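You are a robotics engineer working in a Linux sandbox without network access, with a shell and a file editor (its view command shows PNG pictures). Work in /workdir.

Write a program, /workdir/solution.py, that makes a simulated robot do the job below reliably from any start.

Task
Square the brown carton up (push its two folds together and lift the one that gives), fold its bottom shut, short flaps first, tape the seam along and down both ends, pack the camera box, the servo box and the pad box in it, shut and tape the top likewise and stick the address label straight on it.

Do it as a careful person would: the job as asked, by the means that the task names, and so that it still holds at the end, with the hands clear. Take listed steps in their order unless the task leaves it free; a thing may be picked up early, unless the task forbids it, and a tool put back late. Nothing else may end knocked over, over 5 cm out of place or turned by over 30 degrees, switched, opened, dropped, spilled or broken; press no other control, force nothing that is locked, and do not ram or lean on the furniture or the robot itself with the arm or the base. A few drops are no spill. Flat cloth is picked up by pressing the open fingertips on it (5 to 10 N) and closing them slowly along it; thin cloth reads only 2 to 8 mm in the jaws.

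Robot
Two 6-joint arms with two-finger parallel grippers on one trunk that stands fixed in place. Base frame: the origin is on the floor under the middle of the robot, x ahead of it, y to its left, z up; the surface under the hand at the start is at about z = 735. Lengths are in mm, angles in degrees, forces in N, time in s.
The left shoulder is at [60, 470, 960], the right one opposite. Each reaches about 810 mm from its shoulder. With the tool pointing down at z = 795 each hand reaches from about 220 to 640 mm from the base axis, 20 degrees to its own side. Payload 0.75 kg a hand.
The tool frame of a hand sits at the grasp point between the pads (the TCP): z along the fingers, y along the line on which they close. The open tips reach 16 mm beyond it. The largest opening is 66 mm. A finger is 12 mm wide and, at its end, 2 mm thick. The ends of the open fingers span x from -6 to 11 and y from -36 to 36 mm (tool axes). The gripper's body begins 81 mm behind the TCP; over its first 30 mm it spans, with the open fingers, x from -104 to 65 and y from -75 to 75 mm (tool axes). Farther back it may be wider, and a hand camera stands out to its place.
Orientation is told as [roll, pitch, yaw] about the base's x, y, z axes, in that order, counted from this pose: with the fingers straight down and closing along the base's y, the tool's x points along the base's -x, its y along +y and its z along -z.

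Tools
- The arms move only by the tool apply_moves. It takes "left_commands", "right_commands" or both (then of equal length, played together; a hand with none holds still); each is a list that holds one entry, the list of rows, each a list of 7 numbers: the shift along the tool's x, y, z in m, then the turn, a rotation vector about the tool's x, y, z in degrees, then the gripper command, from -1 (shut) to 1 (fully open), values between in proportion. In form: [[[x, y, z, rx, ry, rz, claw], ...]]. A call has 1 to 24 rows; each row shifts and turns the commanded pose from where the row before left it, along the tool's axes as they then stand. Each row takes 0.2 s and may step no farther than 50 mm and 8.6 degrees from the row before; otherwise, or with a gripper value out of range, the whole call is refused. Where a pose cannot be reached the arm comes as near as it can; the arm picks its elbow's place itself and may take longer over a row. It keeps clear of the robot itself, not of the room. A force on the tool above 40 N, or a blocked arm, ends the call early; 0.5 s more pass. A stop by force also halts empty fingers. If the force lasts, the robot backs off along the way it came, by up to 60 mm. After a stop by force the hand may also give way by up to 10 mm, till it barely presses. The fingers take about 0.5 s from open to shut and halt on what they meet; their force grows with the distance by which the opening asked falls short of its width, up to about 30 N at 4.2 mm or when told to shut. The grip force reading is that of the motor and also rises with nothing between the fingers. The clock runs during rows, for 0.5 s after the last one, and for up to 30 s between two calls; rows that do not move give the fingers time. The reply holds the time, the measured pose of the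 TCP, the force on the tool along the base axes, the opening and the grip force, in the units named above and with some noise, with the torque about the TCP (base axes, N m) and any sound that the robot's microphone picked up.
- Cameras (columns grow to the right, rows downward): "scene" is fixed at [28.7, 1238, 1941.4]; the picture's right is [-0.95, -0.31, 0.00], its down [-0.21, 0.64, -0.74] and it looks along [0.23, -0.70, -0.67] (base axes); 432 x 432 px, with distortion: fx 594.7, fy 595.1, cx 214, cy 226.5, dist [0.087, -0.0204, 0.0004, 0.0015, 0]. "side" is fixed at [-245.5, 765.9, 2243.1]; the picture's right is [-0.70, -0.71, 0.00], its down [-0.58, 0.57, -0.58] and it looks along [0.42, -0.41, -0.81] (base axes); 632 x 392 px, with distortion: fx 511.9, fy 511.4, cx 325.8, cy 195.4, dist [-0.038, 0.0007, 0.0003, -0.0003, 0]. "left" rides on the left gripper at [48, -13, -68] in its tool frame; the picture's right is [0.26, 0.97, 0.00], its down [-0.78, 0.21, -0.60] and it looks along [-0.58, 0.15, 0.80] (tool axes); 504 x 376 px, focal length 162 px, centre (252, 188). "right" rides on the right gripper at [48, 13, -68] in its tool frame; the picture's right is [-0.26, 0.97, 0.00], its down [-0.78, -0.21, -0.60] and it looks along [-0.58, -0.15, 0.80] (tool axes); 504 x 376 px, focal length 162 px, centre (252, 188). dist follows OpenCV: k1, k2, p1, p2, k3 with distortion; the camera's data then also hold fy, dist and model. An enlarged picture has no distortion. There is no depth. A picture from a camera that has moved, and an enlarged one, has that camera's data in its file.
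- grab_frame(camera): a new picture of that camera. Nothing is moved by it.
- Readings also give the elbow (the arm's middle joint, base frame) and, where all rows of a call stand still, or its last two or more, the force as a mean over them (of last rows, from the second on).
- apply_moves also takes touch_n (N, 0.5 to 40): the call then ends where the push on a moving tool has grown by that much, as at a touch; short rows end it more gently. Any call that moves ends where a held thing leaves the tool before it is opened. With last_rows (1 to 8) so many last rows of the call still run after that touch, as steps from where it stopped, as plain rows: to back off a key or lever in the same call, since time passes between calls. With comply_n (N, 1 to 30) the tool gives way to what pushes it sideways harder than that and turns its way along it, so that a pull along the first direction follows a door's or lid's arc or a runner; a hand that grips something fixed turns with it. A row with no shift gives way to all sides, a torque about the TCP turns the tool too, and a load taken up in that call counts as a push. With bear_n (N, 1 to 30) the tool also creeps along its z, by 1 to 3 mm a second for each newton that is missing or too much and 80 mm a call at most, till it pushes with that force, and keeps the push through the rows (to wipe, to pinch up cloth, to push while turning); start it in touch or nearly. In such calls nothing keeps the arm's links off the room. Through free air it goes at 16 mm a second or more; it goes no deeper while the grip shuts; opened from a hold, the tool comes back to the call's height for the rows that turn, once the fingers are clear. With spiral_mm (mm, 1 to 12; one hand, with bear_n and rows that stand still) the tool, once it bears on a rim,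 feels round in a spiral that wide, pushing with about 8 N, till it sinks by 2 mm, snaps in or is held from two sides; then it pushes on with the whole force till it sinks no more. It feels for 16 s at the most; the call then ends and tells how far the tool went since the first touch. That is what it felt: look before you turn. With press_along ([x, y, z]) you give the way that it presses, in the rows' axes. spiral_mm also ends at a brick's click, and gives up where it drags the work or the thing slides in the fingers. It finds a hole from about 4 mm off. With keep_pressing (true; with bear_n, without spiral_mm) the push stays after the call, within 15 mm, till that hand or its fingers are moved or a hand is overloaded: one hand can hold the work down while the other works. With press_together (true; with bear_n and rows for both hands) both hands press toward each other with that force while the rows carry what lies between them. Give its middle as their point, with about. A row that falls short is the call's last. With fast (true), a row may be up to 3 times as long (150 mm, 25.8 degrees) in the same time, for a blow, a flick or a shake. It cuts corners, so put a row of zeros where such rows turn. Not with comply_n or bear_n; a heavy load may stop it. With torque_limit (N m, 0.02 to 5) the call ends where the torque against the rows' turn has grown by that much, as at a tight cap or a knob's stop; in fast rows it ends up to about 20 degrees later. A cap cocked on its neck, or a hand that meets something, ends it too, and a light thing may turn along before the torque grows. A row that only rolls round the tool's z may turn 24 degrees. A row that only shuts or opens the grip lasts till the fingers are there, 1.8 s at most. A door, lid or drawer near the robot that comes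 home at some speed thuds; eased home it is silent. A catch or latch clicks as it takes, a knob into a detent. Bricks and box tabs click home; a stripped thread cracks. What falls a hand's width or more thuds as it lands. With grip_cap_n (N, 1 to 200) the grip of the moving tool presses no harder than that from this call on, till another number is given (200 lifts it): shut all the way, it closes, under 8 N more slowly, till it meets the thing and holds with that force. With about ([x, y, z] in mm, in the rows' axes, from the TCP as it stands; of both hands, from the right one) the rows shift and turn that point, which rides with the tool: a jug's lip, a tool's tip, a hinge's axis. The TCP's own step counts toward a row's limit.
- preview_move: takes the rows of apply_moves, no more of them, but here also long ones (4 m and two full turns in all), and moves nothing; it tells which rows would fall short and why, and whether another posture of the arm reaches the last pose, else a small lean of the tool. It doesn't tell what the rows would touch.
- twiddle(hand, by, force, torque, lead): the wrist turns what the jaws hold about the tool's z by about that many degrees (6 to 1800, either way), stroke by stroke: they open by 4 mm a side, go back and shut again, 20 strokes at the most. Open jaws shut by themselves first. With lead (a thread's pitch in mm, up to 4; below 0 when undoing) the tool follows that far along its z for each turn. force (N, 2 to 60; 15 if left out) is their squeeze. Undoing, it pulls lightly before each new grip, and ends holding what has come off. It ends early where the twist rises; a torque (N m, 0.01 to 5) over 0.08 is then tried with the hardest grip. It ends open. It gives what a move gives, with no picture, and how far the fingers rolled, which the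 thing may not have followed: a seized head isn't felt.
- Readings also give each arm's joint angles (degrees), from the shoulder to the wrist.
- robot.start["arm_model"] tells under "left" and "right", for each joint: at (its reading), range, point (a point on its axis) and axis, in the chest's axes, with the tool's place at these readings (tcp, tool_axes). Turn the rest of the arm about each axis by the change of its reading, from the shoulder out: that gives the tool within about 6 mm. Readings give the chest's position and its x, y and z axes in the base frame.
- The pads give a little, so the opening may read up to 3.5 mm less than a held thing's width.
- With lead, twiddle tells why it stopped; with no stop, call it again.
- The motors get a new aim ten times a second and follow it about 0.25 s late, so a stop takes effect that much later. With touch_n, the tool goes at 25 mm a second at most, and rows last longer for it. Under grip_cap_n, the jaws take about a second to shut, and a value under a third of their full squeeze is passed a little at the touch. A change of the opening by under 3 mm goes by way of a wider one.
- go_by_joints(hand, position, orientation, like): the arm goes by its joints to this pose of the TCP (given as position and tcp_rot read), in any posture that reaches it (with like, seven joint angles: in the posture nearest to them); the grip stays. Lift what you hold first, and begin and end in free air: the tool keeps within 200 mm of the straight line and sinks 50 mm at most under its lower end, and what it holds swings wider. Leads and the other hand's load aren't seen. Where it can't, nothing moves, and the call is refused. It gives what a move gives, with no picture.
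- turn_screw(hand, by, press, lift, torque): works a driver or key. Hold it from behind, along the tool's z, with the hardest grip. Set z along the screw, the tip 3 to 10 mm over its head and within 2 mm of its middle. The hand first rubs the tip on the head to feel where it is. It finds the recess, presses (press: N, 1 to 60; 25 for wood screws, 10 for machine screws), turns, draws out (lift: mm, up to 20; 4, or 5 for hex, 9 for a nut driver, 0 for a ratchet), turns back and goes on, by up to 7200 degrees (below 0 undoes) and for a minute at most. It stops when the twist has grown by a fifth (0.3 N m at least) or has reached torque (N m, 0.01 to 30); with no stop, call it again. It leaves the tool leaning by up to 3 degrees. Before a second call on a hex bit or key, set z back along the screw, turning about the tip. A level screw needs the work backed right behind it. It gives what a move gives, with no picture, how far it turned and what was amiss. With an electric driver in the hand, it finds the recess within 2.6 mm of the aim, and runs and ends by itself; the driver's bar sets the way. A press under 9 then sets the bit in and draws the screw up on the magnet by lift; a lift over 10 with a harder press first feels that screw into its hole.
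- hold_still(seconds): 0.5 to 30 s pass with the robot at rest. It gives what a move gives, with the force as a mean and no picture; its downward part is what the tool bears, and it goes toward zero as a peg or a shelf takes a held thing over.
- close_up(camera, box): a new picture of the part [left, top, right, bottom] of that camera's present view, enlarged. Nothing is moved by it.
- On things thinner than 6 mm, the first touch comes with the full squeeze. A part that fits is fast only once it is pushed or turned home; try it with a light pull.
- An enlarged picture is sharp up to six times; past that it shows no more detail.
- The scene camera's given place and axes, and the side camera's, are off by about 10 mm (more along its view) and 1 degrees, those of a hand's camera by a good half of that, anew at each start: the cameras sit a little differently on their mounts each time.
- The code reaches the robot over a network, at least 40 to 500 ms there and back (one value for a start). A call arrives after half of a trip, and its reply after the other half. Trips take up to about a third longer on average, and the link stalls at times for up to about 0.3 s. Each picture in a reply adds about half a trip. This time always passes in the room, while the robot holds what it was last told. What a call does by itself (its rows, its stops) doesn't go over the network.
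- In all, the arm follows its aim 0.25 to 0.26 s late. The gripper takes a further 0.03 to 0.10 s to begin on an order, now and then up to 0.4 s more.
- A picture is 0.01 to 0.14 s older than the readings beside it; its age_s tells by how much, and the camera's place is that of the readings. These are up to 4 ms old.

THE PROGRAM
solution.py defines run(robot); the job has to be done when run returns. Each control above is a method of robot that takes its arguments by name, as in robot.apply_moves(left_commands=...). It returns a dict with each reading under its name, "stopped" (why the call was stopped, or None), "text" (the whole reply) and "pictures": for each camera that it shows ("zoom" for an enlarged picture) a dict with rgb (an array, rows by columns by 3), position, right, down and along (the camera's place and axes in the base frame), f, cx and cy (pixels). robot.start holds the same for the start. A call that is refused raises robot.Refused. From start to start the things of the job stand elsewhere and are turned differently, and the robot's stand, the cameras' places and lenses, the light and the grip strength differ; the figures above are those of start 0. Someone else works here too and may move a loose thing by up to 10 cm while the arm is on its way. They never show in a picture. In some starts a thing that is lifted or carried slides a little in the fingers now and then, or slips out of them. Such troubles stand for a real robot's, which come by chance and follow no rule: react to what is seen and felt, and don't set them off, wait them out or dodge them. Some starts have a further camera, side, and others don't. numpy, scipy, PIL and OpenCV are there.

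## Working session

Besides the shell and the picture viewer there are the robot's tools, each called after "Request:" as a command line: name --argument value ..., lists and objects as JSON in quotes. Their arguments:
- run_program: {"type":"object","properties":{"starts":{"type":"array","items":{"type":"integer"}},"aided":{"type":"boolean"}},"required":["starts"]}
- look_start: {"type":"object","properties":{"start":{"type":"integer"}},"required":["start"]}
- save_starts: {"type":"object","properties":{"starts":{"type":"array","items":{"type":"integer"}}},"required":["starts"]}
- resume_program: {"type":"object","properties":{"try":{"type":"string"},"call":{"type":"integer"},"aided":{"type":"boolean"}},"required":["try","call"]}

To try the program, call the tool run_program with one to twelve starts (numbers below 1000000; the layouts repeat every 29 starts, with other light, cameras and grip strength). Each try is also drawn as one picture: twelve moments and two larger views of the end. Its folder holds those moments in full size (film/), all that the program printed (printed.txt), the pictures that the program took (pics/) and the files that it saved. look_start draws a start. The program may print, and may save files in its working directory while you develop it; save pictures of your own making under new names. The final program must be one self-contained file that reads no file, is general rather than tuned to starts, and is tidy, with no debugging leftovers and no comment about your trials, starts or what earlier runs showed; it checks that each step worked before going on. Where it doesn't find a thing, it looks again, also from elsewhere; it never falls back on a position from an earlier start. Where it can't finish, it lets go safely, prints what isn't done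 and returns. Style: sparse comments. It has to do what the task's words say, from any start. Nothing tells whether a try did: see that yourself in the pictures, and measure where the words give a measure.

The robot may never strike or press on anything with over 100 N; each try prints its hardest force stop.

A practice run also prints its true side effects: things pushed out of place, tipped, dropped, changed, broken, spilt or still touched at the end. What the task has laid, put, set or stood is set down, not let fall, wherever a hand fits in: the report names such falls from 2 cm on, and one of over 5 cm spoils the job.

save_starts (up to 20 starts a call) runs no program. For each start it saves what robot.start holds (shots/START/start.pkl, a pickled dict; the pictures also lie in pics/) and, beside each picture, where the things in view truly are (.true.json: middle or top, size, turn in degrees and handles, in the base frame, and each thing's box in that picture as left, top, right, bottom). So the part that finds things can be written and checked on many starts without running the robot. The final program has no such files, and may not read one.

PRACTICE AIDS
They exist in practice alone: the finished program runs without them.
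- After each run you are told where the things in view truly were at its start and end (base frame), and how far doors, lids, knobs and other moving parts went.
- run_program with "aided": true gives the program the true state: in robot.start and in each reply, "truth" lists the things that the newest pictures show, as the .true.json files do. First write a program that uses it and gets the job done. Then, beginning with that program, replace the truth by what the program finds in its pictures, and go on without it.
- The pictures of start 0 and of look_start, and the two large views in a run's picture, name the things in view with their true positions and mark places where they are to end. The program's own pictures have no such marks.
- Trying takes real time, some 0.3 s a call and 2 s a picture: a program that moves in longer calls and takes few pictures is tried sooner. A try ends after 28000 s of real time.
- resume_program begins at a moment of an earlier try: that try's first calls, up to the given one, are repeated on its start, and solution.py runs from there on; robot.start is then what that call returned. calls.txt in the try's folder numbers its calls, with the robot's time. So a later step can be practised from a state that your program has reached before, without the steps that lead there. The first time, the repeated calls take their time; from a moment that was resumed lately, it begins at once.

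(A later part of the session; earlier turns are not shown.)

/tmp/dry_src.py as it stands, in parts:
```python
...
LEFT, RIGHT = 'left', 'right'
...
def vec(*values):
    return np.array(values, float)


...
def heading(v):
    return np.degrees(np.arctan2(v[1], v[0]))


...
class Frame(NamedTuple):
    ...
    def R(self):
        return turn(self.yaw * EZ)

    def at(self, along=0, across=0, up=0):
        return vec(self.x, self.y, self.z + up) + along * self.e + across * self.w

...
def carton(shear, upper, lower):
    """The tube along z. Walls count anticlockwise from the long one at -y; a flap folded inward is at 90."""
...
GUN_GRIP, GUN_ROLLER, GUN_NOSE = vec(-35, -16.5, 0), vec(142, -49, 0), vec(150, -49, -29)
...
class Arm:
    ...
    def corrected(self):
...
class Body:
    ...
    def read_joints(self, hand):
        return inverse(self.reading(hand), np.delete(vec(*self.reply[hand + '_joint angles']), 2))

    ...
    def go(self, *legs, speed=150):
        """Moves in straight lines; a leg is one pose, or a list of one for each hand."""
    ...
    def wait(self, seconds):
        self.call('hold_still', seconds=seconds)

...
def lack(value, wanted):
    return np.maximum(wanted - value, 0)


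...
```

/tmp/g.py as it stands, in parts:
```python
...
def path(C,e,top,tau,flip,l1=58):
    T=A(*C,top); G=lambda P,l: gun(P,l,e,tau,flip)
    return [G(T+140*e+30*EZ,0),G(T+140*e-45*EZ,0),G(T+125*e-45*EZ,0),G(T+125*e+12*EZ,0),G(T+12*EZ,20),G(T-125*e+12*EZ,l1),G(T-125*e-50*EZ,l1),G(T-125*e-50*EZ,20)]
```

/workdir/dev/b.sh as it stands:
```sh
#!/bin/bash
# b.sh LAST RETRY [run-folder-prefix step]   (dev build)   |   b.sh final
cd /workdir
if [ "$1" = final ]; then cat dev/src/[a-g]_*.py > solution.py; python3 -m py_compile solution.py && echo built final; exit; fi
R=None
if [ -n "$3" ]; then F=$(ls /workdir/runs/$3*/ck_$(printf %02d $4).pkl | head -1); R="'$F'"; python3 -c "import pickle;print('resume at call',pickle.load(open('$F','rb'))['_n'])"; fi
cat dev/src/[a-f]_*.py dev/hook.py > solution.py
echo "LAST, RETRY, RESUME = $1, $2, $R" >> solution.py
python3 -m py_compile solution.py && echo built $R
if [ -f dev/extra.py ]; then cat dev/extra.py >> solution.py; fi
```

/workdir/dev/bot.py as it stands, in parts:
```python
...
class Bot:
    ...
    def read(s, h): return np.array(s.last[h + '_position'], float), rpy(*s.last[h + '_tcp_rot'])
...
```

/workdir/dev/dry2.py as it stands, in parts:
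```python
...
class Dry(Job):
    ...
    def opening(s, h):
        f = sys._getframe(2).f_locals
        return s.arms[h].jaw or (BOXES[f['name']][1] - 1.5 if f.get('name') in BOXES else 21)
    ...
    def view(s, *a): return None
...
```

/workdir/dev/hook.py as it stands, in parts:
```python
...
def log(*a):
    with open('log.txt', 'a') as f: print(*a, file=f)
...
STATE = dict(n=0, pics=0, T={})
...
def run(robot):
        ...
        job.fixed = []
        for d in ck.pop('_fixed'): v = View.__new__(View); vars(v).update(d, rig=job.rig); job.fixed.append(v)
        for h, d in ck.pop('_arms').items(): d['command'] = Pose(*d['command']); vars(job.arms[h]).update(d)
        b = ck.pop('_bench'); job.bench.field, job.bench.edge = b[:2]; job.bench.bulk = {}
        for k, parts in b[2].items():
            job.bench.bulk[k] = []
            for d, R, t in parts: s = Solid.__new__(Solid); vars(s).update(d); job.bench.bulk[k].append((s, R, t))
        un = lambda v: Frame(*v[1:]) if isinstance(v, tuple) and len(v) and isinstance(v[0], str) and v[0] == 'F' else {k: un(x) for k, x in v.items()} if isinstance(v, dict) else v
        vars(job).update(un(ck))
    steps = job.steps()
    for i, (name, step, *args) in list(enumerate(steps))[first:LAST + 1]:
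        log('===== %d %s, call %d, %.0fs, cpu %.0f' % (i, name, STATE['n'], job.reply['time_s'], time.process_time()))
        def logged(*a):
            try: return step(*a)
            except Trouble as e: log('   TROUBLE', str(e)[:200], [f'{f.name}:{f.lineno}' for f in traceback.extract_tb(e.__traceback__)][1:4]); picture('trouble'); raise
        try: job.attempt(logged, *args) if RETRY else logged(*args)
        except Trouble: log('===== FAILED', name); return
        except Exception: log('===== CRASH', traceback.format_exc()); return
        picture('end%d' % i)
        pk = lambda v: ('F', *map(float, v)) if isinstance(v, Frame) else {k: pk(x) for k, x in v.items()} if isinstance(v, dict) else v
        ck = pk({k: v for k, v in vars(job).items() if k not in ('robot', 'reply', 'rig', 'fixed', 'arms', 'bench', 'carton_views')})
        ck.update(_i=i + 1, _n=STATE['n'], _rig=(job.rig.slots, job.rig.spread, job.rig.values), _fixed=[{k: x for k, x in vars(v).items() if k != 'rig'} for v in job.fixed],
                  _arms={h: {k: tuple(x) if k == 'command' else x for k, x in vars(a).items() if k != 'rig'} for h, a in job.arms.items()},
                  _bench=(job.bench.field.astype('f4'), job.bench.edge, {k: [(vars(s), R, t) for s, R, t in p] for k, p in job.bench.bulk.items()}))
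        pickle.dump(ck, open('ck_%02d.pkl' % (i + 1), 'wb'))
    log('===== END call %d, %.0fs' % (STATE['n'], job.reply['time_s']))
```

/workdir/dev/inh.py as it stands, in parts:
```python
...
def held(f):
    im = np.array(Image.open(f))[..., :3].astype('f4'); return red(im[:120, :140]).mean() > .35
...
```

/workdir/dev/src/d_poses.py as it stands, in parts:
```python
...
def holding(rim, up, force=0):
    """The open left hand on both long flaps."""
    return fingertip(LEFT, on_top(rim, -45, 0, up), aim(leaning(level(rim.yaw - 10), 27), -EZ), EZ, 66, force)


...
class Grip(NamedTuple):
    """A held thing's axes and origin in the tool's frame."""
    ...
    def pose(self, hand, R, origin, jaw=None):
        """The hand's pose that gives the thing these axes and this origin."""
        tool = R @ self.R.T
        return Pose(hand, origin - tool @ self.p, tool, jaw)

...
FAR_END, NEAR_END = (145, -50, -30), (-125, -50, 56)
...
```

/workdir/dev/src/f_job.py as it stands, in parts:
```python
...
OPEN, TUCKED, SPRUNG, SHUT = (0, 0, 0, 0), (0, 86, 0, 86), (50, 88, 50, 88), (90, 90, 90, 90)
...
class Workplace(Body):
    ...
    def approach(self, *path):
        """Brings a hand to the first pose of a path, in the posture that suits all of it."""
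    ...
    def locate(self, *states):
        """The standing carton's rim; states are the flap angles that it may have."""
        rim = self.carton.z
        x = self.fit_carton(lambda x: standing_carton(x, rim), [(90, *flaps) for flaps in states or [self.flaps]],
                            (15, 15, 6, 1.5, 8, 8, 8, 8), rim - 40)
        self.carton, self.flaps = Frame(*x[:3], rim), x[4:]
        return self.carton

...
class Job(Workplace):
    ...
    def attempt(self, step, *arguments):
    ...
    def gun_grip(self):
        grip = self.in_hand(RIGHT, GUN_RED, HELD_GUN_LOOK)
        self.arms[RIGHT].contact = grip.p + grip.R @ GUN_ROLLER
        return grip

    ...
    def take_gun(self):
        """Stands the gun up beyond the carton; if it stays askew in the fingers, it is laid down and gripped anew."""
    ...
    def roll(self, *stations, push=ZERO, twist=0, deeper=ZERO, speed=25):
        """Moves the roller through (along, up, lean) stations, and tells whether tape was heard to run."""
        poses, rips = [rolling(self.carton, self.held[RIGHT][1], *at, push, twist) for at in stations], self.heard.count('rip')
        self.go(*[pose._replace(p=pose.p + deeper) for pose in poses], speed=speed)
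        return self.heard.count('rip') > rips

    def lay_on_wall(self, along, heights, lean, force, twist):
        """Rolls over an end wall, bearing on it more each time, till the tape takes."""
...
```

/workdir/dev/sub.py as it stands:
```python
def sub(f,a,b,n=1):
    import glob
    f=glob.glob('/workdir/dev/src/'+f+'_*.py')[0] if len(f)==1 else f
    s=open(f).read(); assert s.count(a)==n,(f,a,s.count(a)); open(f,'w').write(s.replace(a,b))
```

View /tmp/m.png

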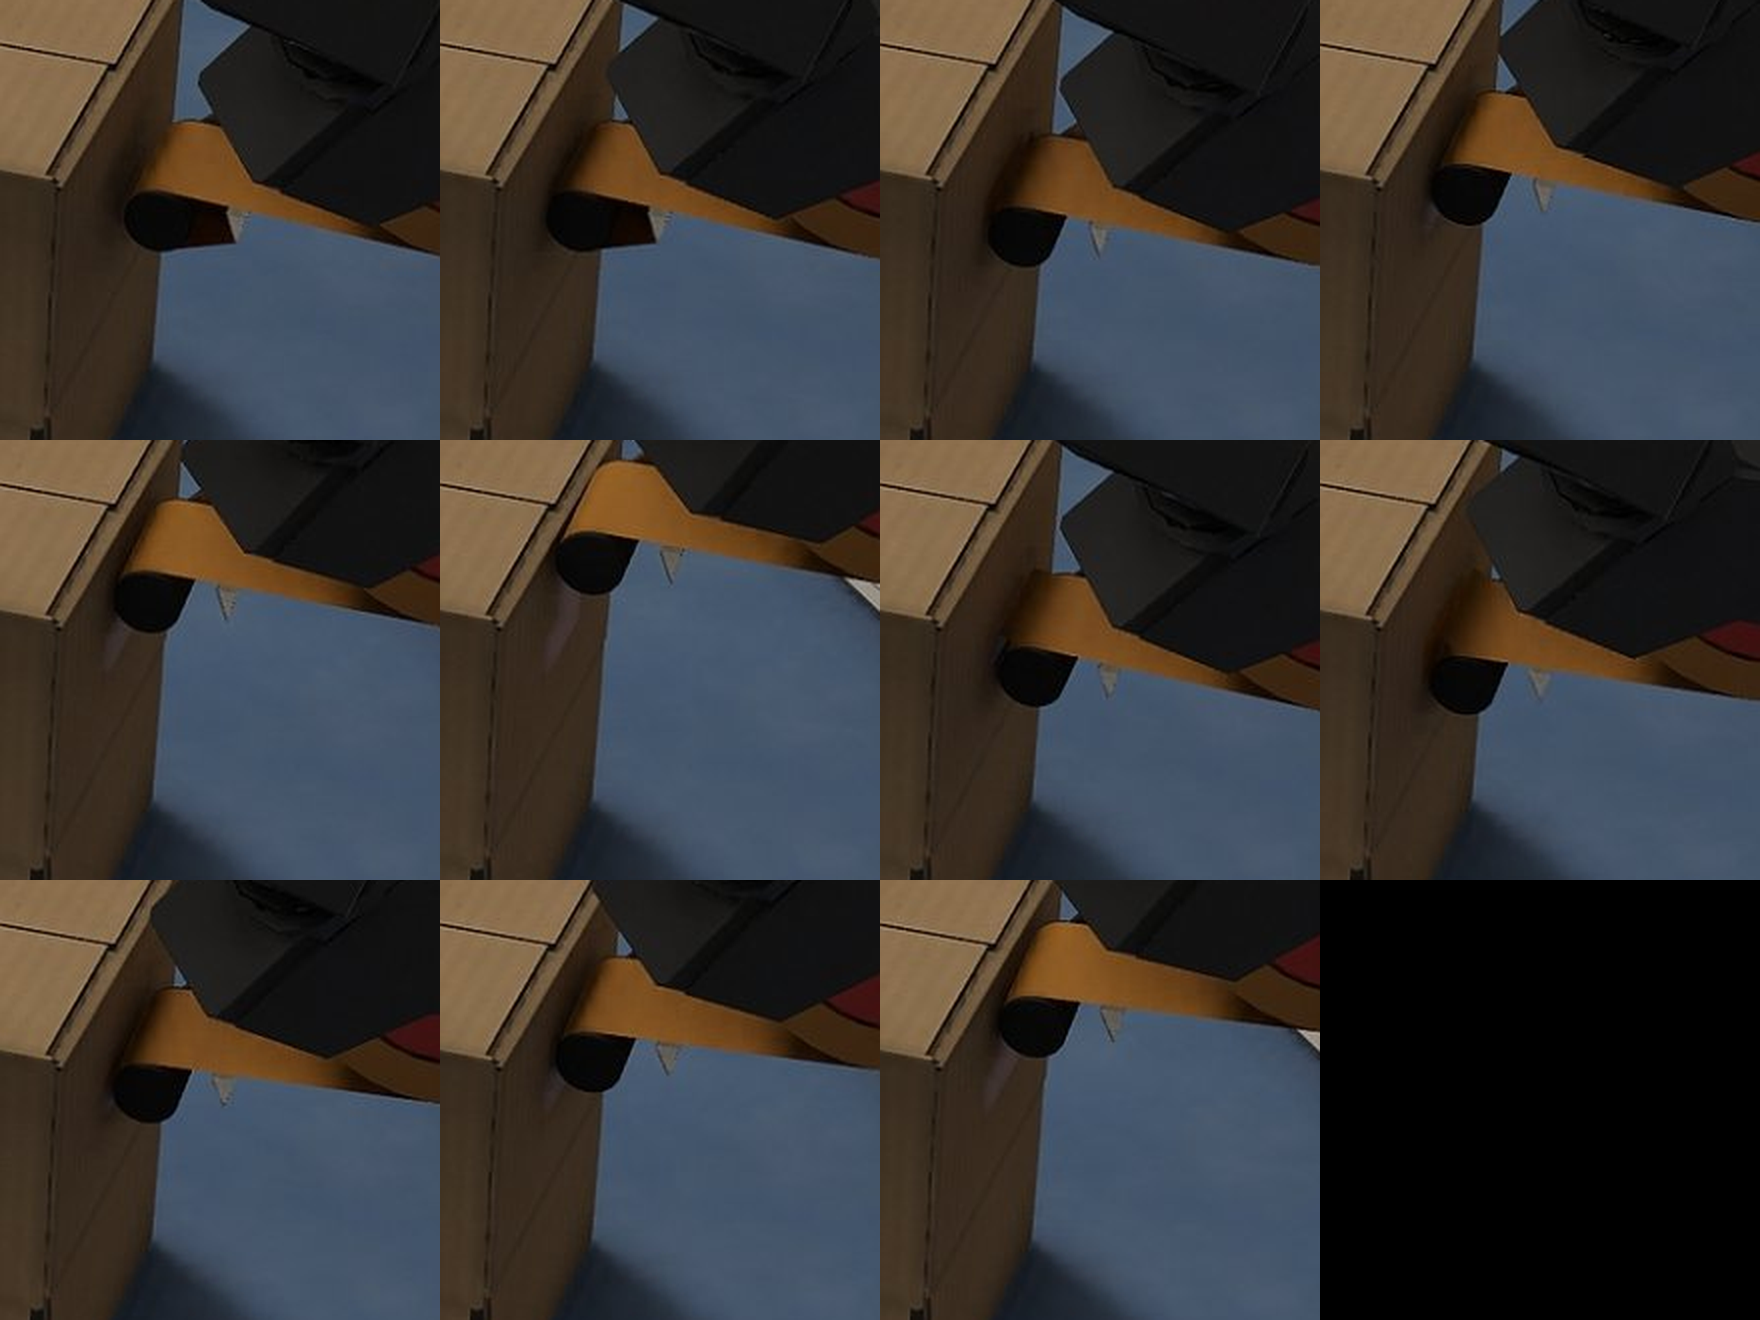

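```bash
cd /workdir; python3 - <<'E'
s=open('dev/hook.py').read()
s=s.replace("        vars(job).update(un(ck))\n","        vars(job).update(un(ck))\n        job.held = {h: (n, Grip(*g) if isinstance(g, tuple) else g) for h, (n, g) in job.held.items()}\n")
s=s.replace("        ck.update(_i=i + 1,","        ck['held'] = {h: (n, tuple(g) if isinstance(g, Grip) else g) for h, (n, g) in job.held.items()}\n        ck.update(_i=i + 1,")
open('dev/hook.py','w').write(s)
E
cat > dev/extra.py <<'E'
def tl(self, tag):
    self.wait(.6)
    v = self.view(RIGHT)
    T = STATE['T']['red tape gun']; rim = self.carton; R = self.pose(RIGHT).R
    d = vec(*T['handles'][0]) - vec(*T['centre'])
    log('   >>', tag, 'open', self.opening(RIGHT), 'gf', self.reply['right_gripper_force'], 'Mz %.2f' % (vec(*self.reply['right_moment']) @ R[:, 2]), 'lag6 %.1f' % (self.arms[RIGHT].corrected()[5] - self.read_joints(RIGHT)[5]),
        'F', (vec(*self.reply['right_force']) @ rim.R).round(1), 'lean %.1f' % heading((d[2], d @ rim.e)), 'handle', ((vec(*T['handles'][0]) - rim.at()) @ rim.R).round(1), T['yaw'], T['tilt'], 'rips', self.heard.count('rip'))
def prep(self):
    rim = self.locate(self.flaps, SPRUNG, SHUT)
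    self.take_gun()
    self.approach(holding(rim, 90), holding(rim, 0))
    self.go(holding(rim, 10), speed=60)
    self.go(holding(rim, -1, 19), speed=30)
    self.roll((160, 40, -5), FAR_END, speed=150)
    self.gun_grip()
def experiment(self):
    rim = self.carton; inward = -rim.e
    for lean in -30, -15, -45:
        self.roll((140, -40, lean), speed=50); tl(self, 'free %d' % lean)
        for twist in 0, -5, -10, -15, -20, -25:
            self.roll((125, -40, lean), push=4 * inward, twist=twist); tl(self, 'lean %d twist %d' % (lean, twist))
        self.roll((125, -20, lean), push=4 * inward, twist=twist); tl(self, 'up')
        self.roll((128, -20, lean)); tl(self, 'released')
        self.roll((140, -40, lean), speed=50)
        self.gun_grip()
_steps = Job.steps
Job.steps = lambda self: _steps(self)[:8] + [('prep', lambda: prep(self)), ('exp', lambda: experiment(self))]
E
dev/b.sh 9 0 093_start5 8
```

```text
resume at call 297
built '/workdir/runs/093_start5/ck_08.pkl'
```

Request:
resume_program --try "093_start5" --call 297 --aided true

```text
start 5: the program ran to its end; ended at 417 s after 15 calls; force stops 0; side effects: none; picture: runs/098_start5/film.png
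truly, at the start (base frame, mm): brown carton middle [352.0, 107.0, 737.0], turned -62.0 degrees; camera box middle [372.0, 333.0, 752.0], turned 22.0 degrees; brown carton inside top [312.0, 86.0, 813.0], turned -62.0 degrees; servo box middle [490.0, 302.0, 755.0], turned -31.0 degrees; pad box middle [570.0, 131.0, 751.0], turned 144.0 degrees; address label middle [333.0, -451.0, 810.0], turned -81.0 degrees; brown carton back bottom flap middle [343.0, -67.0, 746.0], turned to 0.0 degrees (shut 90.0, open 0.0); brown carton right bottom flap middle [363.0, -97.0, 739.0], turned to -0.0 degrees (shut 90.0, open 0.0); brown carton back wall middle [422.0, -26.0, 746.0], turned to 178.0 degrees (shut 90.0, open 0.0); brown carton right wall middle [438.0, -57.0, 739.0], turned to 2.0 degrees (shut 90.0, open 0.0); brown carton left top flap middle [411.0, 177.0, 743.0], turned to 0.0 degrees (shut 90.0, open 0.0); brown carton left wall middle [336.0, 138.0, 743.0], turned to 2.0 degrees (shut 90.0, open 0.0); brown carton front top flap middle [431.0, 148.0, 737.0], turned to 0.0 degrees (shut 90.0, open 0.0); brown carton front bottom flap middle [273.0, 65.0, 737.0], turned to 0.0 degrees (shut 90.0, open 0.0); brown carton back top flap middle [500.0, 15.0, 746.0], turned to 0.0 degrees (shut 90.0, open 0.0); brown carton right top flap middle [513.0, -18.0, 739.0], turned to -0.0 degrees (shut 90.0, open 0.0)
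truly, at the end (base frame, mm): brown carton middle [338.0, -82.0, 861.0], turned -39.0 degrees; camera box middle [293.0, 350.0, 752.0], turned 19.0 degrees; brown carton inside top [386.0, -22.0, 906.0], turned -39.0 degrees; servo box middle [526.0, 314.0, 755.0], turned -28.0 degrees; pad box middle [550.0, 195.0, 751.0], turned 148.0 degrees; address label middle [333.0, -451.0, 810.0], turned -81.0 degrees; red tape gun middle [394.0, -322.0, 764.0], turned 23.0 degrees; brown carton right wall middle [474.0, -92.0, 861.0], turned to 89.2 degrees (shut 90.0, open 0.0); brown carton right bottom flap middle [445.0, -68.0, 910.0], turned to 87.6 degrees (shut 90.0, open 0.0); brown carton front bottom flap middle [356.0, -60.0, 937.0], turned to 49.5 degrees (shut 90.0, open 0.0); label feeder middle [365.0, -446.0, 772.0], turned -81.0 degrees; brown carton right top flap middle [474.0, -93.0, 777.0], turned to -0.0 degrees (shut 90.0, open 0.0); brown carton front top flap middle [339.0, -81.0, 773.0], turned to 1.4 degrees (shut 90.0, open 0.0); brown carton back bottom flap middle [417.0, 14.0, 936.0], turned to 50.9 degrees (shut 90.0, open 0.0); brown carton left bottom flap middle [329.0, 23.0, 910.0], turned to 87.5 degrees (shut 90.0, open 0.0); brown carton left wall middle [299.0, 47.0, 861.0], turned to 89.2 degrees (shut 90.0, open 0.0)
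truly, parts that move: brown carton back bottom flap turns from 90 (shut) to 0 (open) degrees: 0 at the start, 0 to 50.9 on the way, 50.9 at the end; brown carton right bottom flap turns from 90 (shut) to 0 (open) degrees: -0 at the start, -0 to 87.6 on the way, 87.6 at the end; brown carton back wall turns from 90 (shut) to 0 (open) degrees: 178 at the start, 90.8 to 178 on the way, 90.8 at the end; brown carton right wall turns from 90 (shut) to 0 (open) degrees: 2 at the start, 2 to 89.2 on the way, 89.2 at the end; brown carton left top flap turns from 90 (shut) to 0 (open) degrees: 0 at the start, 0 to 0 on the way, 0 at the end; brown carton left wall turns from 90 (shut) to 0 (open) degrees: 2 at the start, 2 to 89.2 on the way, 89.2 at the end; brown carton front top flap turns from 90 (shut) to 0 (open) degrees: 0 at the start, 0 to 1.4 on the way, 1.4 at the end; brown carton front bottom flap turns from 90 (shut) to 0 (open) degrees: 0 at the start, 0 to 49.5 on the way, 49.5 at the end
```

```bash
cd /workdir; W=250 dev/L 098 8 9 | tail -50
```

```text
## 098_start5/log.txt
===== 8 prep, call 297, 402s, cpu 0
   locate (384 -20 -38.8) [49.6 86.  50.6 88. ] TRUE (387 -23 -39) z861 bB=51 fB=50 lB=88 lW=89 rB=88
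   find tape gun (455 -256 6.7) TRUE [458.0, -257.0, 764.0] 7.0 tilt 0
  . 312 417s a  r [ 548 -246 1158] e[-120.4  -29.8 -200.1] r134.5 F[-4 -2  0] o0.2  STOP stopped in row 3 (right hand): the held thing left the tool; the commanded pose is now the measured one 
   TROUBLE stopped in row 3 (right hand): the held thing left the tool; the commanded pose is now the measured one ['<lambda>:2179', 'prep:2162', 'take_gun:1744']
===== FAILED prep
```

```bash
cd /workdir; python3 - <<'E'
s=open('dev/extra.py').read()
s=s.replace("    self.take_gun()\n","    self.attempt(self.take_gun)\n")
open('dev/extra.py','w').write(s)
E
dev/b.sh 9 0 093_start5 8
```

```text
resume at call 297
built '/workdir/runs/093_start5/ck_08.pkl'
```

Request:
resume_program --try "093_start5" --call 297 --aided true

```text
start 5: the program ran to its end; ended at 536 s after 121 calls; force stops 0; side effects: carton back bottom is still touched; carton front bottom is still touched; pk gun is still touched; picture: runs/099_start5/film.png
truly, at the start (base frame, mm): brown carton middle [352.0, 107.0, 737.0], turned -62.0 degrees; camera box middle [372.0, 333.0, 752.0], turned 22.0 degrees; brown carton inside top [312.0, 86.0, 813.0], turned -62.0 degrees; servo box middle [490.0, 302.0, 755.0], turned -31.0 degrees; pad box middle [570.0, 131.0, 751.0], turned 144.0 degrees; address label middle [333.0, -451.0, 810.0], turned -81.0 degrees; brown carton back bottom flap middle [343.0, -67.0, 746.0], turned to 0.0 degrees (shut 90.0, open 0.0); brown carton right bottom flap middle [363.0, -97.0, 739.0], turned to -0.0 degrees (shut 90.0, open 0.0); brown carton back wall middle [422.0, -26.0, 746.0], turned to 178.0 degrees (shut 90.0, open 0.0); brown carton right wall middle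 [438.0, -57.0, 739.0], turned to 2.0 degrees (shut 90.0, open 0.0); brown carton left top flap middle [411.0, 177.0, 743.0], turned to 0.0 degrees (shut 90.0, open 0.0); brown carton left wall middle [336.0, 138.0, 743.0], turned to 2.0 degrees (shut 90.0, open 0.0); brown carton front top flap middle [431.0, 148.0, 737.0], turned to 0.0 degrees (shut 90.0, open 0.0); brown carton front bottom flap middle [273.0, 65.0, 737.0], turned to 0.0 degrees (shut 90.0, open 0.0); brown carton back top flap middle [500.0, 15.0, 746.0], turned to 0.0 degrees (shut 90.0, open 0.0); brown carton right top flap middle [513.0, -18.0, 739.0], turned to -0.0 degrees (shut 90.0, open 0.0)
truly, at the end (base frame, mm): brown carton middle [338.0, -81.0, 861.0], turned -39.0 degrees; camera box middle [293.0, 350.0, 752.0], turned 19.0 degrees; servo box middle [526.0, 314.0, 755.0], turned -28.0 degrees; pad box middle [550.0, 195.0, 751.0], turned 148.0 degrees; address label middle [333.0, -451.0, 810.0], turned -81.0 degrees; brown carton left bottom flap middle [329.0, 24.0, 908.0], turned to 90.0 degrees (shut 90.0, open 0.0); brown carton front bottom flap middle [362.0, -51.0, 912.0], turned to 90.3 degrees (shut 90.0, open 0.0); brown carton back bottom flap middle [412.0, 8.0, 912.0], turned to 90.3 degrees (shut 90.0, open 0.0); brown carton left wall middle [300.0, 49.0, 861.0], turned to 89.3 degrees (shut 90.0, open 0.0); red tape gun middle [598.0, -177.0, 910.0], turned 134.0 degrees; brown carton back wall middle [436.0, 38.0, 861.0], turned to 90.7 degrees (shut 90.0, open 0.0); brown carton right bottom flap middle [445.0, -67.0, 908.0], turned to 90.0 degrees (shut 90.0, open 0.0); brown carton left top flap middle [300.0, 49.0, 776.0], turned to -0.0 degrees (shut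 90.0, open 0.0); brown carton right wall middle [475.0, -91.0, 861.0], turned to 89.3 degrees (shut 90.0, open 0.0); brown carton front top flap middle [339.0, -80.0, 773.0], turned to 1.4 degrees (shut 90.0, open 0.0); brown carton back top flap middle [436.0, 38.0, 773.0], turned to -0.0 degrees (shut 90.0, open 0.0)
truly, parts that move: brown carton back bottom flap turns from 90 (shut) to 0 (open) degrees: 0 at the start, 0 to 90.3 on the way, 90.3 at the end; brown carton right bottom flap turns from 90 (shut) to 0 (open) degrees: -0 at the start, -0 to 90 on the way, 90 at the end; brown carton back wall turns from 90 (shut) to 0 (open) degrees: 178 at the start, 90.7 to 178 on the way, 90.7 at the end; brown carton right wall turns from 90 (shut) to 0 (open) degrees: 2 at the start, 2 to 89.3 on the way, 89.3 at the end; brown carton left top flap turns from 90 (shut) to 0 (open) degrees: 0 at the start, 0 to 0 on the way, -0 at the end; brown carton left wall turns from 90 (shut) to 0 (open) degrees: 2 at the start, 2 to 89.3 on the way, 89.3 at the end; brown carton front top flap turns from 90 (shut) to 0 (open) degrees: 0 at the start, 0 to 1.8 on the way, 1.4 at the end; brown carton front bottom flap turns from 90 (shut) to 0 (open) degrees: 0 at the start, 0 to 90.3 on the way, 90.3 at the end
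```

```bash
cd /workdir; W=250 dev/L 099 8 9 | tail -50
```

```text
## 099_start5/log.txt
===== 8 prep, call 297, 402s, cpu 0
   locate (384 -19 -38.8) [49.6 85.7 50.4 88. ] TRUE (387 -23 -39) z861 bB=51 fB=50 lB=88 lW=89 rB=88
   find tape gun (455 -256 6.6) TRUE [458.0, -257.0, 764.0] 7.0 tilt 0
   in_hand tape gun sag 49.6 [ 40.7 -16.5  29.1] force 22.4 [[0.46], [0.49], [0.53], [0.67], [0.86], [0.89]]
   in_hand tape gun sag 49.6 [ 40.7 -16.5  29.1] force 22.4 [[0.89], [0.5], [0.86], [0.09], [0.1], [0.26]]
   in_hand tape gun sag 25.3 [ 42.9 -16.5  10.3] force 21.8 [[0.75], [0.14], [0.74], [0.08], [0.08], [0.05]]
   in_hand tape gun sag 16.0 [ 43.7 -16.5   6. ] force 22.2 [[0.69], [0.67], [0.69], [0.18], [0.08], [0.09]]
   in_hand tape gun sag 7.0 [ 43.1 -16.5  -1. ] force 22.1 [[0.56], [0.59], [0.62], [0.11], [0.08], [0.06]]
   in_hand tape gun sag 2.0 [ 42.8 -16.5  -5.5] force 21.8 [[0.7], [0.73], [0.76], [0.65], [0.19], [0.14]]
   in_hand tape gun sag 9.2 [ 41.  -16.5  -0.7] force 22.5 [[0.83], [0.82], [0.85], [0.81], [0.23], [0.14]]
===== 9 exp, call 331, 446s, cpu 1
   >> free -30 open 22.1 gf 22.0 Mz -0.01 lag6 0.7 F [ 0.9  0.  -7.7] lean 19.5 handle [289.4   2.3 153.5] 140.0 90 rips 0
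   >> lean -30 twist 0 open 22.1 gf 22.1 Mz -0.52 lag6 2.0 F [ 5.8  4.3 -5.8] lean 18.3 handle [271.1   4.3 151.5] 140.0 91 rips 0
   >> lean -30 twist -5 open 23.2 gf 21.5 Mz -0.54 lag6 2.2 F [ 0.7 -3.1 -3.8] lean 18.3 handle [271.9   4.9 146.5] 141.0 91 rips 0
   >> lean -30 twist -10 open 24.5 gf 22.2 Mz -0.63 lag6 2.9 F [ 1.5 -3.4 -2.9] lean 18.3 handle [272.7   5.5 145.5] 141.0 91 rips 1
   >> lean -30 twist -15 open 25.9 gf 21.3 Mz -0.78 lag6 2.8 F [ 1.8 -3.7 -3.4] lean 18.7 handle [273.3   4.8 145.5] 141.0 91 rips 1
   >> lean -30 twist -20 open 27.6 gf 21.7 Mz -0.87 lag6 2.9 F [ 2.9 -2.  -4.3] lean 18.7 handle [275.3   3.8 145.5] 141.0 92 rips 1
   >> lean -30 twist -25 open 28.1 gf 21.9 Mz -1.13 lag6 4.9 F [ 4.1 -2.2 -3.4] lean 20.5 handle [279.5   3.4 144.5] 141.0 93 rips 1
   >> up open 28.7 gf 22.3 Mz -1.02 lag6 4.5 F [ 7.2  0.4 -7.5] lean 20.8 handle [280.    1.2 167.5] 141.0 93 rips 3
   >> released open 22.0 gf 22.5 Mz -0.09 lag6 -0.1 F [ 3.7  3.4 -5.3] lean 17.5 handle [270.    0.9 162.5] 136.0 92 rips 3
   in_hand tape gun sag 11.8 [ 50.3 -16.5   2.4] force 22.0 [[0.92], [0.91], [0.9], [0.85], [0.27], [0.13]]
   >> free -15 open 22.0 gf 21.9 Mz 0.08 lag6 -0.4 F [ 2.8  4.6 -5.5] lean 3.4 handle [234.1   4.  183.5] 142.0 90 rips 3
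   >> lean -15 twist 0 open 22.2 gf 21.9 Mz -0.52 lag6 1.9 F [ 5.8  4.8 -5.3] lean 3.4 handle [217.1   4.5 183.5] 141.0 90 rips 3
   >> lean -15 twist -5 open 23.3 gf 21.9 Mz -0.59 lag6 2.3 F [ 1.2 -3.8 -3.8] lean 3.4 handle [219.3   4.9 178.5] 142.0 90 rips 3
   >> lean -15 twist -10 open 24.7 gf 22.0 Mz -0.61 lag6 2.2 F [ 2.2 -3.2 -4.1] lean 3.9 handle [219.3   4.9 177.5] 141.0 90 rips 3
   >> lean -15 twist -15 open 26.0 gf 21.8 Mz -0.73 lag6 3.0 F [ 2.4 -2.4 -4. ] lean 4.3 handle [221.3   4.  176.5] 140.0 91 rips 4
   >> lean -15 twist -20 open 27.4 gf 21.6 Mz -0.95 lag6 4.0 F [ 2.8 -3.3 -3.6] lean 4.6 handle [221.9   3.2 177.5] 142.0 91 rips 4
   >> lean -15 twist -25 open 28.7 gf 21.5 Mz -1.19 lag6 5.2 F [ 5.2 -2.6 -3.6] lean 5.1 handle [225.5   3.5 175.5] 143.0 91 rips 4
   >> up open 28.8 gf 22.4 Mz -1.10 lag6 4.5 F [ 6.5  0.7 -7.7] lean 5.4 handle [226.1   2.8 198.5] 143.0 91 rips 5
   >> released open 21.7 gf 22.2 Mz -0.04 lag6 0.1 F [ 3.2  4.2 -5.5] lean 3.1 handle [218.6  -0.7 190.5] 126.0 94 rips 5
   in_hand tape gun sag 9.6 [ 37.7 -16.5  -5.3] force 22.1 [[0.55], [0.61], [0.56], [0.25], [0.23], [0.15]]
   >> free -45 open 21.7 gf 21.8 Mz -0.21 lag6 0.3 F [-2.6 -3.5 -2.5] lean 33.9 handle [317.2   2.9  87.5] 133.0 94 rips 5
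   >> lean -45 twist 0 open 23.6 gf 22.1 Mz -0.61 lag6 1.9 F [ 7.1  4.1 -6.1] lean 25.1 handle [293.8   3.3  94.5] 132.0 95 rips 5
   >> lean -45 twist -5 open 25.1 gf 21.8 Mz -0.71 lag6 2.9 F [ 0.4 -4.  -3.2] lean 25.8 handle [294.5   3.9  88.5] 133.0 95 rips 5
   >> lean -45 twist -10 open 26.8 gf 21.9 Mz -0.84 lag6 3.0 F [ 1.3 -3.3 -4.1] lean 26.6 handle [297.3   3.6  88.5] 134.0 96 rips 5
   >> lean -45 twist -15 open 28.0 gf 21.6 Mz -0.99 lag6 3.9 F [ 2.7 -2.7 -3.6] lean 27.3 handle [300.2   3.3  87.5] 134.0 96 rips 5
   >> lean -45 twist -20 open 29.1 gf 22.4 Mz -1.32 lag6 4.7 F [ 4.3 -3.4 -3.8] lean 29.4 handle [305.    2.   86.5] 135.0 96 rips 5
   >> lean -45 twist -25 open 30.6 gf 21.6 Mz -1.64 lag6 6.2 F [ 7.6 -2.1 -3.6] lean 30.4 handle [308.4   1.   86.5] 135.0 97 rips 5
   >> up open 30.8 gf 22.3 Mz -1.53 lag6 5.6 F [ 9.3  0.9 -8.5] lean 30.7 handle [308.3  -0.4 108.5] 135.0 97 rips 6
   >> released open 23.9 gf 22.1 Mz -0.12 lag6 -0.1 F [ 3.8  5.8 -6.6] lean 24.2 handle [292.4   3.4 108.5] 135.0 94 rips 6
   in_hand tape gun sag 6.5 [ 36.  -16.5  -7.7] force 21.8 [[0.67], [0.64], [0.67], [0.27], [0.18], [0.17]]
===== END call 418, 536s
```

```bash
cd /workdir; rm dev/extra.py; python3 - <<'E'
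import sys; sys.path.insert(0,'dev')
from sub import sub
sub('b', 'GUN_GRIP, GUN_ROLLER, GUN_NOSE = vec(-35, -16.5, 0)', 'GUN_GRIP, GUN_ROLLER, GUN_NOSE = vec(-35, -16.5, -6)')
sub('f', '''        """Rolls over an end wall, bearing on it more each time, till the tape takes."""
        stations, inward = [(along, up, lean) for up in np.linspace(*heights, 7)], -np.sign(along) * self.carton.e
        for extra in 0, 3.5, 7:
            self.roll(stations[0], deeper=-min(extra, 3) * inward)
            if self.roll(*stations, push=force * inward, twist=twist, deeper=extra * inward):
                return
''', '''        """Rolls over an end wall till the tape takes. The weaker the grip, the farther the wrist has to twist."""
        stations, sign = [(along, up, lean) for up in np.linspace(*heights, 7)], -np.sign(along)
        inward, twist = sign * self.carton.e, twist + lack(self.reply['right_gripper_force'], 33)
        for extra in 0, 3, 6:
            bearing = dict(push=force * inward, twist=sign * (twist + extra), deeper=extra * inward)
            self.roll(stations[0], deeper=-min(extra, 3) * inward)
            self.roll(stations[0], **bearing)
            if self.roll(*stations[1:], **bearing):
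                return
''')
sub('f', 'self.lay_on_wall(125, (low, -7), lean, 5.5, -5)', 'self.lay_on_wall(125, (low, -7), lean, 5.5, 5)')
E
dev/b.sh 8 1 093_start5 8
```

```text
resume at call 297
built '/workdir/runs/093_start5/ck_08.pkl'
```

Request:
resume_program --try "093_start5" --call 297 --aided true

```text
start 5: the program ran to its end; ended at 697 s after 184 calls; force stops 0; side effects: none; picture: runs/100_start5/film.png
truly, at the start (base frame, mm): brown carton middle [352.0, 107.0, 737.0], turned -62.0 degrees; camera box middle [372.0, 333.0, 752.0], turned 22.0 degrees; brown carton inside top [312.0, 86.0, 813.0], turned -62.0 degrees; servo box middle [490.0, 302.0, 755.0], turned -31.0 degrees; pad box middle [570.0, 131.0, 751.0], turned 144.0 degrees; address label middle [333.0, -451.0, 810.0], turned -81.0 degrees; brown carton back bottom flap middle [343.0, -67.0, 746.0], turned to 0.0 degrees (shut 90.0, open 0.0); brown carton right bottom flap middle [363.0, -97.0, 739.0], turned to -0.0 degrees (shut 90.0, open 0.0); brown carton back wall middle [422.0, -26.0, 746.0], turned to 178.0 degrees (shut 90.0, open 0.0); brown carton right wall middle [438.0, -57.0, 739.0], turned to 2.0 degrees (shut 90.0, open 0.0); brown carton left top flap middle [411.0, 177.0, 743.0], turned to 0.0 degrees (shut 90.0, open 0.0); brown carton left wall middle [336.0, 138.0, 743.0], turned to 2.0 degrees (shut 90.0, open 0.0); brown carton front top flap middle [431.0, 148.0, 737.0], turned to 0.0 degrees (shut 90.0, open 0.0); brown carton front bottom flap middle [273.0, 65.0, 737.0], turned to 0.0 degrees (shut 90.0, open 0.0); brown carton back top flap middle [500.0, 15.0, 746.0], turned to 0.0 degrees (shut 90.0, open 0.0);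 brown carton right top flap middle [513.0, -18.0, 739.0], turned to -0.0 degrees (shut 90.0, open 0.0)
truly, at the end (base frame, mm): brown carton middle [323.0, -54.0, 861.0], turned -43.0 degrees; camera box middle [293.0, 350.0, 752.0], turned 19.0 degrees; brown carton inside top [376.0, 2.0, 906.0], turned -43.0 degrees; servo box middle [526.0, 314.0, 755.0], turned -28.0 degrees; pad box middle [550.0, 195.0, 751.0], turned 148.0 degrees; address label middle [333.0, -451.0, 810.0], turned -81.0 degrees; label feeder middle [365.0, -446.0, 772.0], turned -81.0 degrees; brown carton left bottom flap middle [324.0, 50.0, 909.0], turned to 88.8 degrees (shut 90.0, open 0.0); brown carton left wall middle [297.0, 77.0, 861.0], turned to 87.4 degrees (shut 90.0, open 0.0); brown carton front bottom flap middle [344.0, -31.0, 935.0], turned to 53.2 degrees (shut 90.0, open 0.0); brown carton back bottom flap middle [412.0, 32.0, 935.0], turned to 53.3 degrees (shut 90.0, open 0.0); brown carton right bottom flap middle [433.0, -49.0, 909.0], turned to 88.8 degrees (shut 90.0, open 0.0); red tape gun middle [465.0, -254.0, 764.0], turned 7.0 degrees; brown carton right wall middle [460.0, -76.0, 861.0], turned to 87.4 degrees (shut 90.0, open 0.0); brown carton back wall middle [433.0, 54.0, 861.0], turned to 92.6 degrees (shut 90.0, open 0.0); ball of twine middle [435.0, 520.0, 770.0], turned -90.0 degrees
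truly, parts that move: brown carton back bottom flap turns from 90 (shut) to 0 (open) degrees: 0 at the start, 0 to 90.3 on the way, 53.3 at the end; brown carton right bottom flap turns from 90 (shut) to 0 (open) degrees: -0 at the start, -0 to 90.2 on the way, 88.8 at the end; brown carton back wall turns from 90 (shut) to 0 (open) degrees: 178 at the start, 90.7 to 178 on the way, 92.6 at the end; brown carton right wall turns from 90 (shut) to 0 (open) degrees: 2 at the start, 2 to 89.3 on the way, 87.4 at the end; brown carton left top flap turns from 90 (shut) to 0 (open) degrees: 0 at the start, -0.1 to 0 on the way, -0.1 at the end; brown carton left wall turns from 90 (shut) to 0 (open) degrees: 2 at the start, 2 to 89.3 on the way, 87.4 at the end; brown carton front top flap turns from 90 (shut) to 0 (open) degrees: 0 at the start, 0 to 1.9 on the way, 0.6 at the end; brown carton front bottom flap turns from 90 (shut) to 0 (open) degrees: 0 at the start, 0 to 90.3 on the way, 53.2 at the end
```

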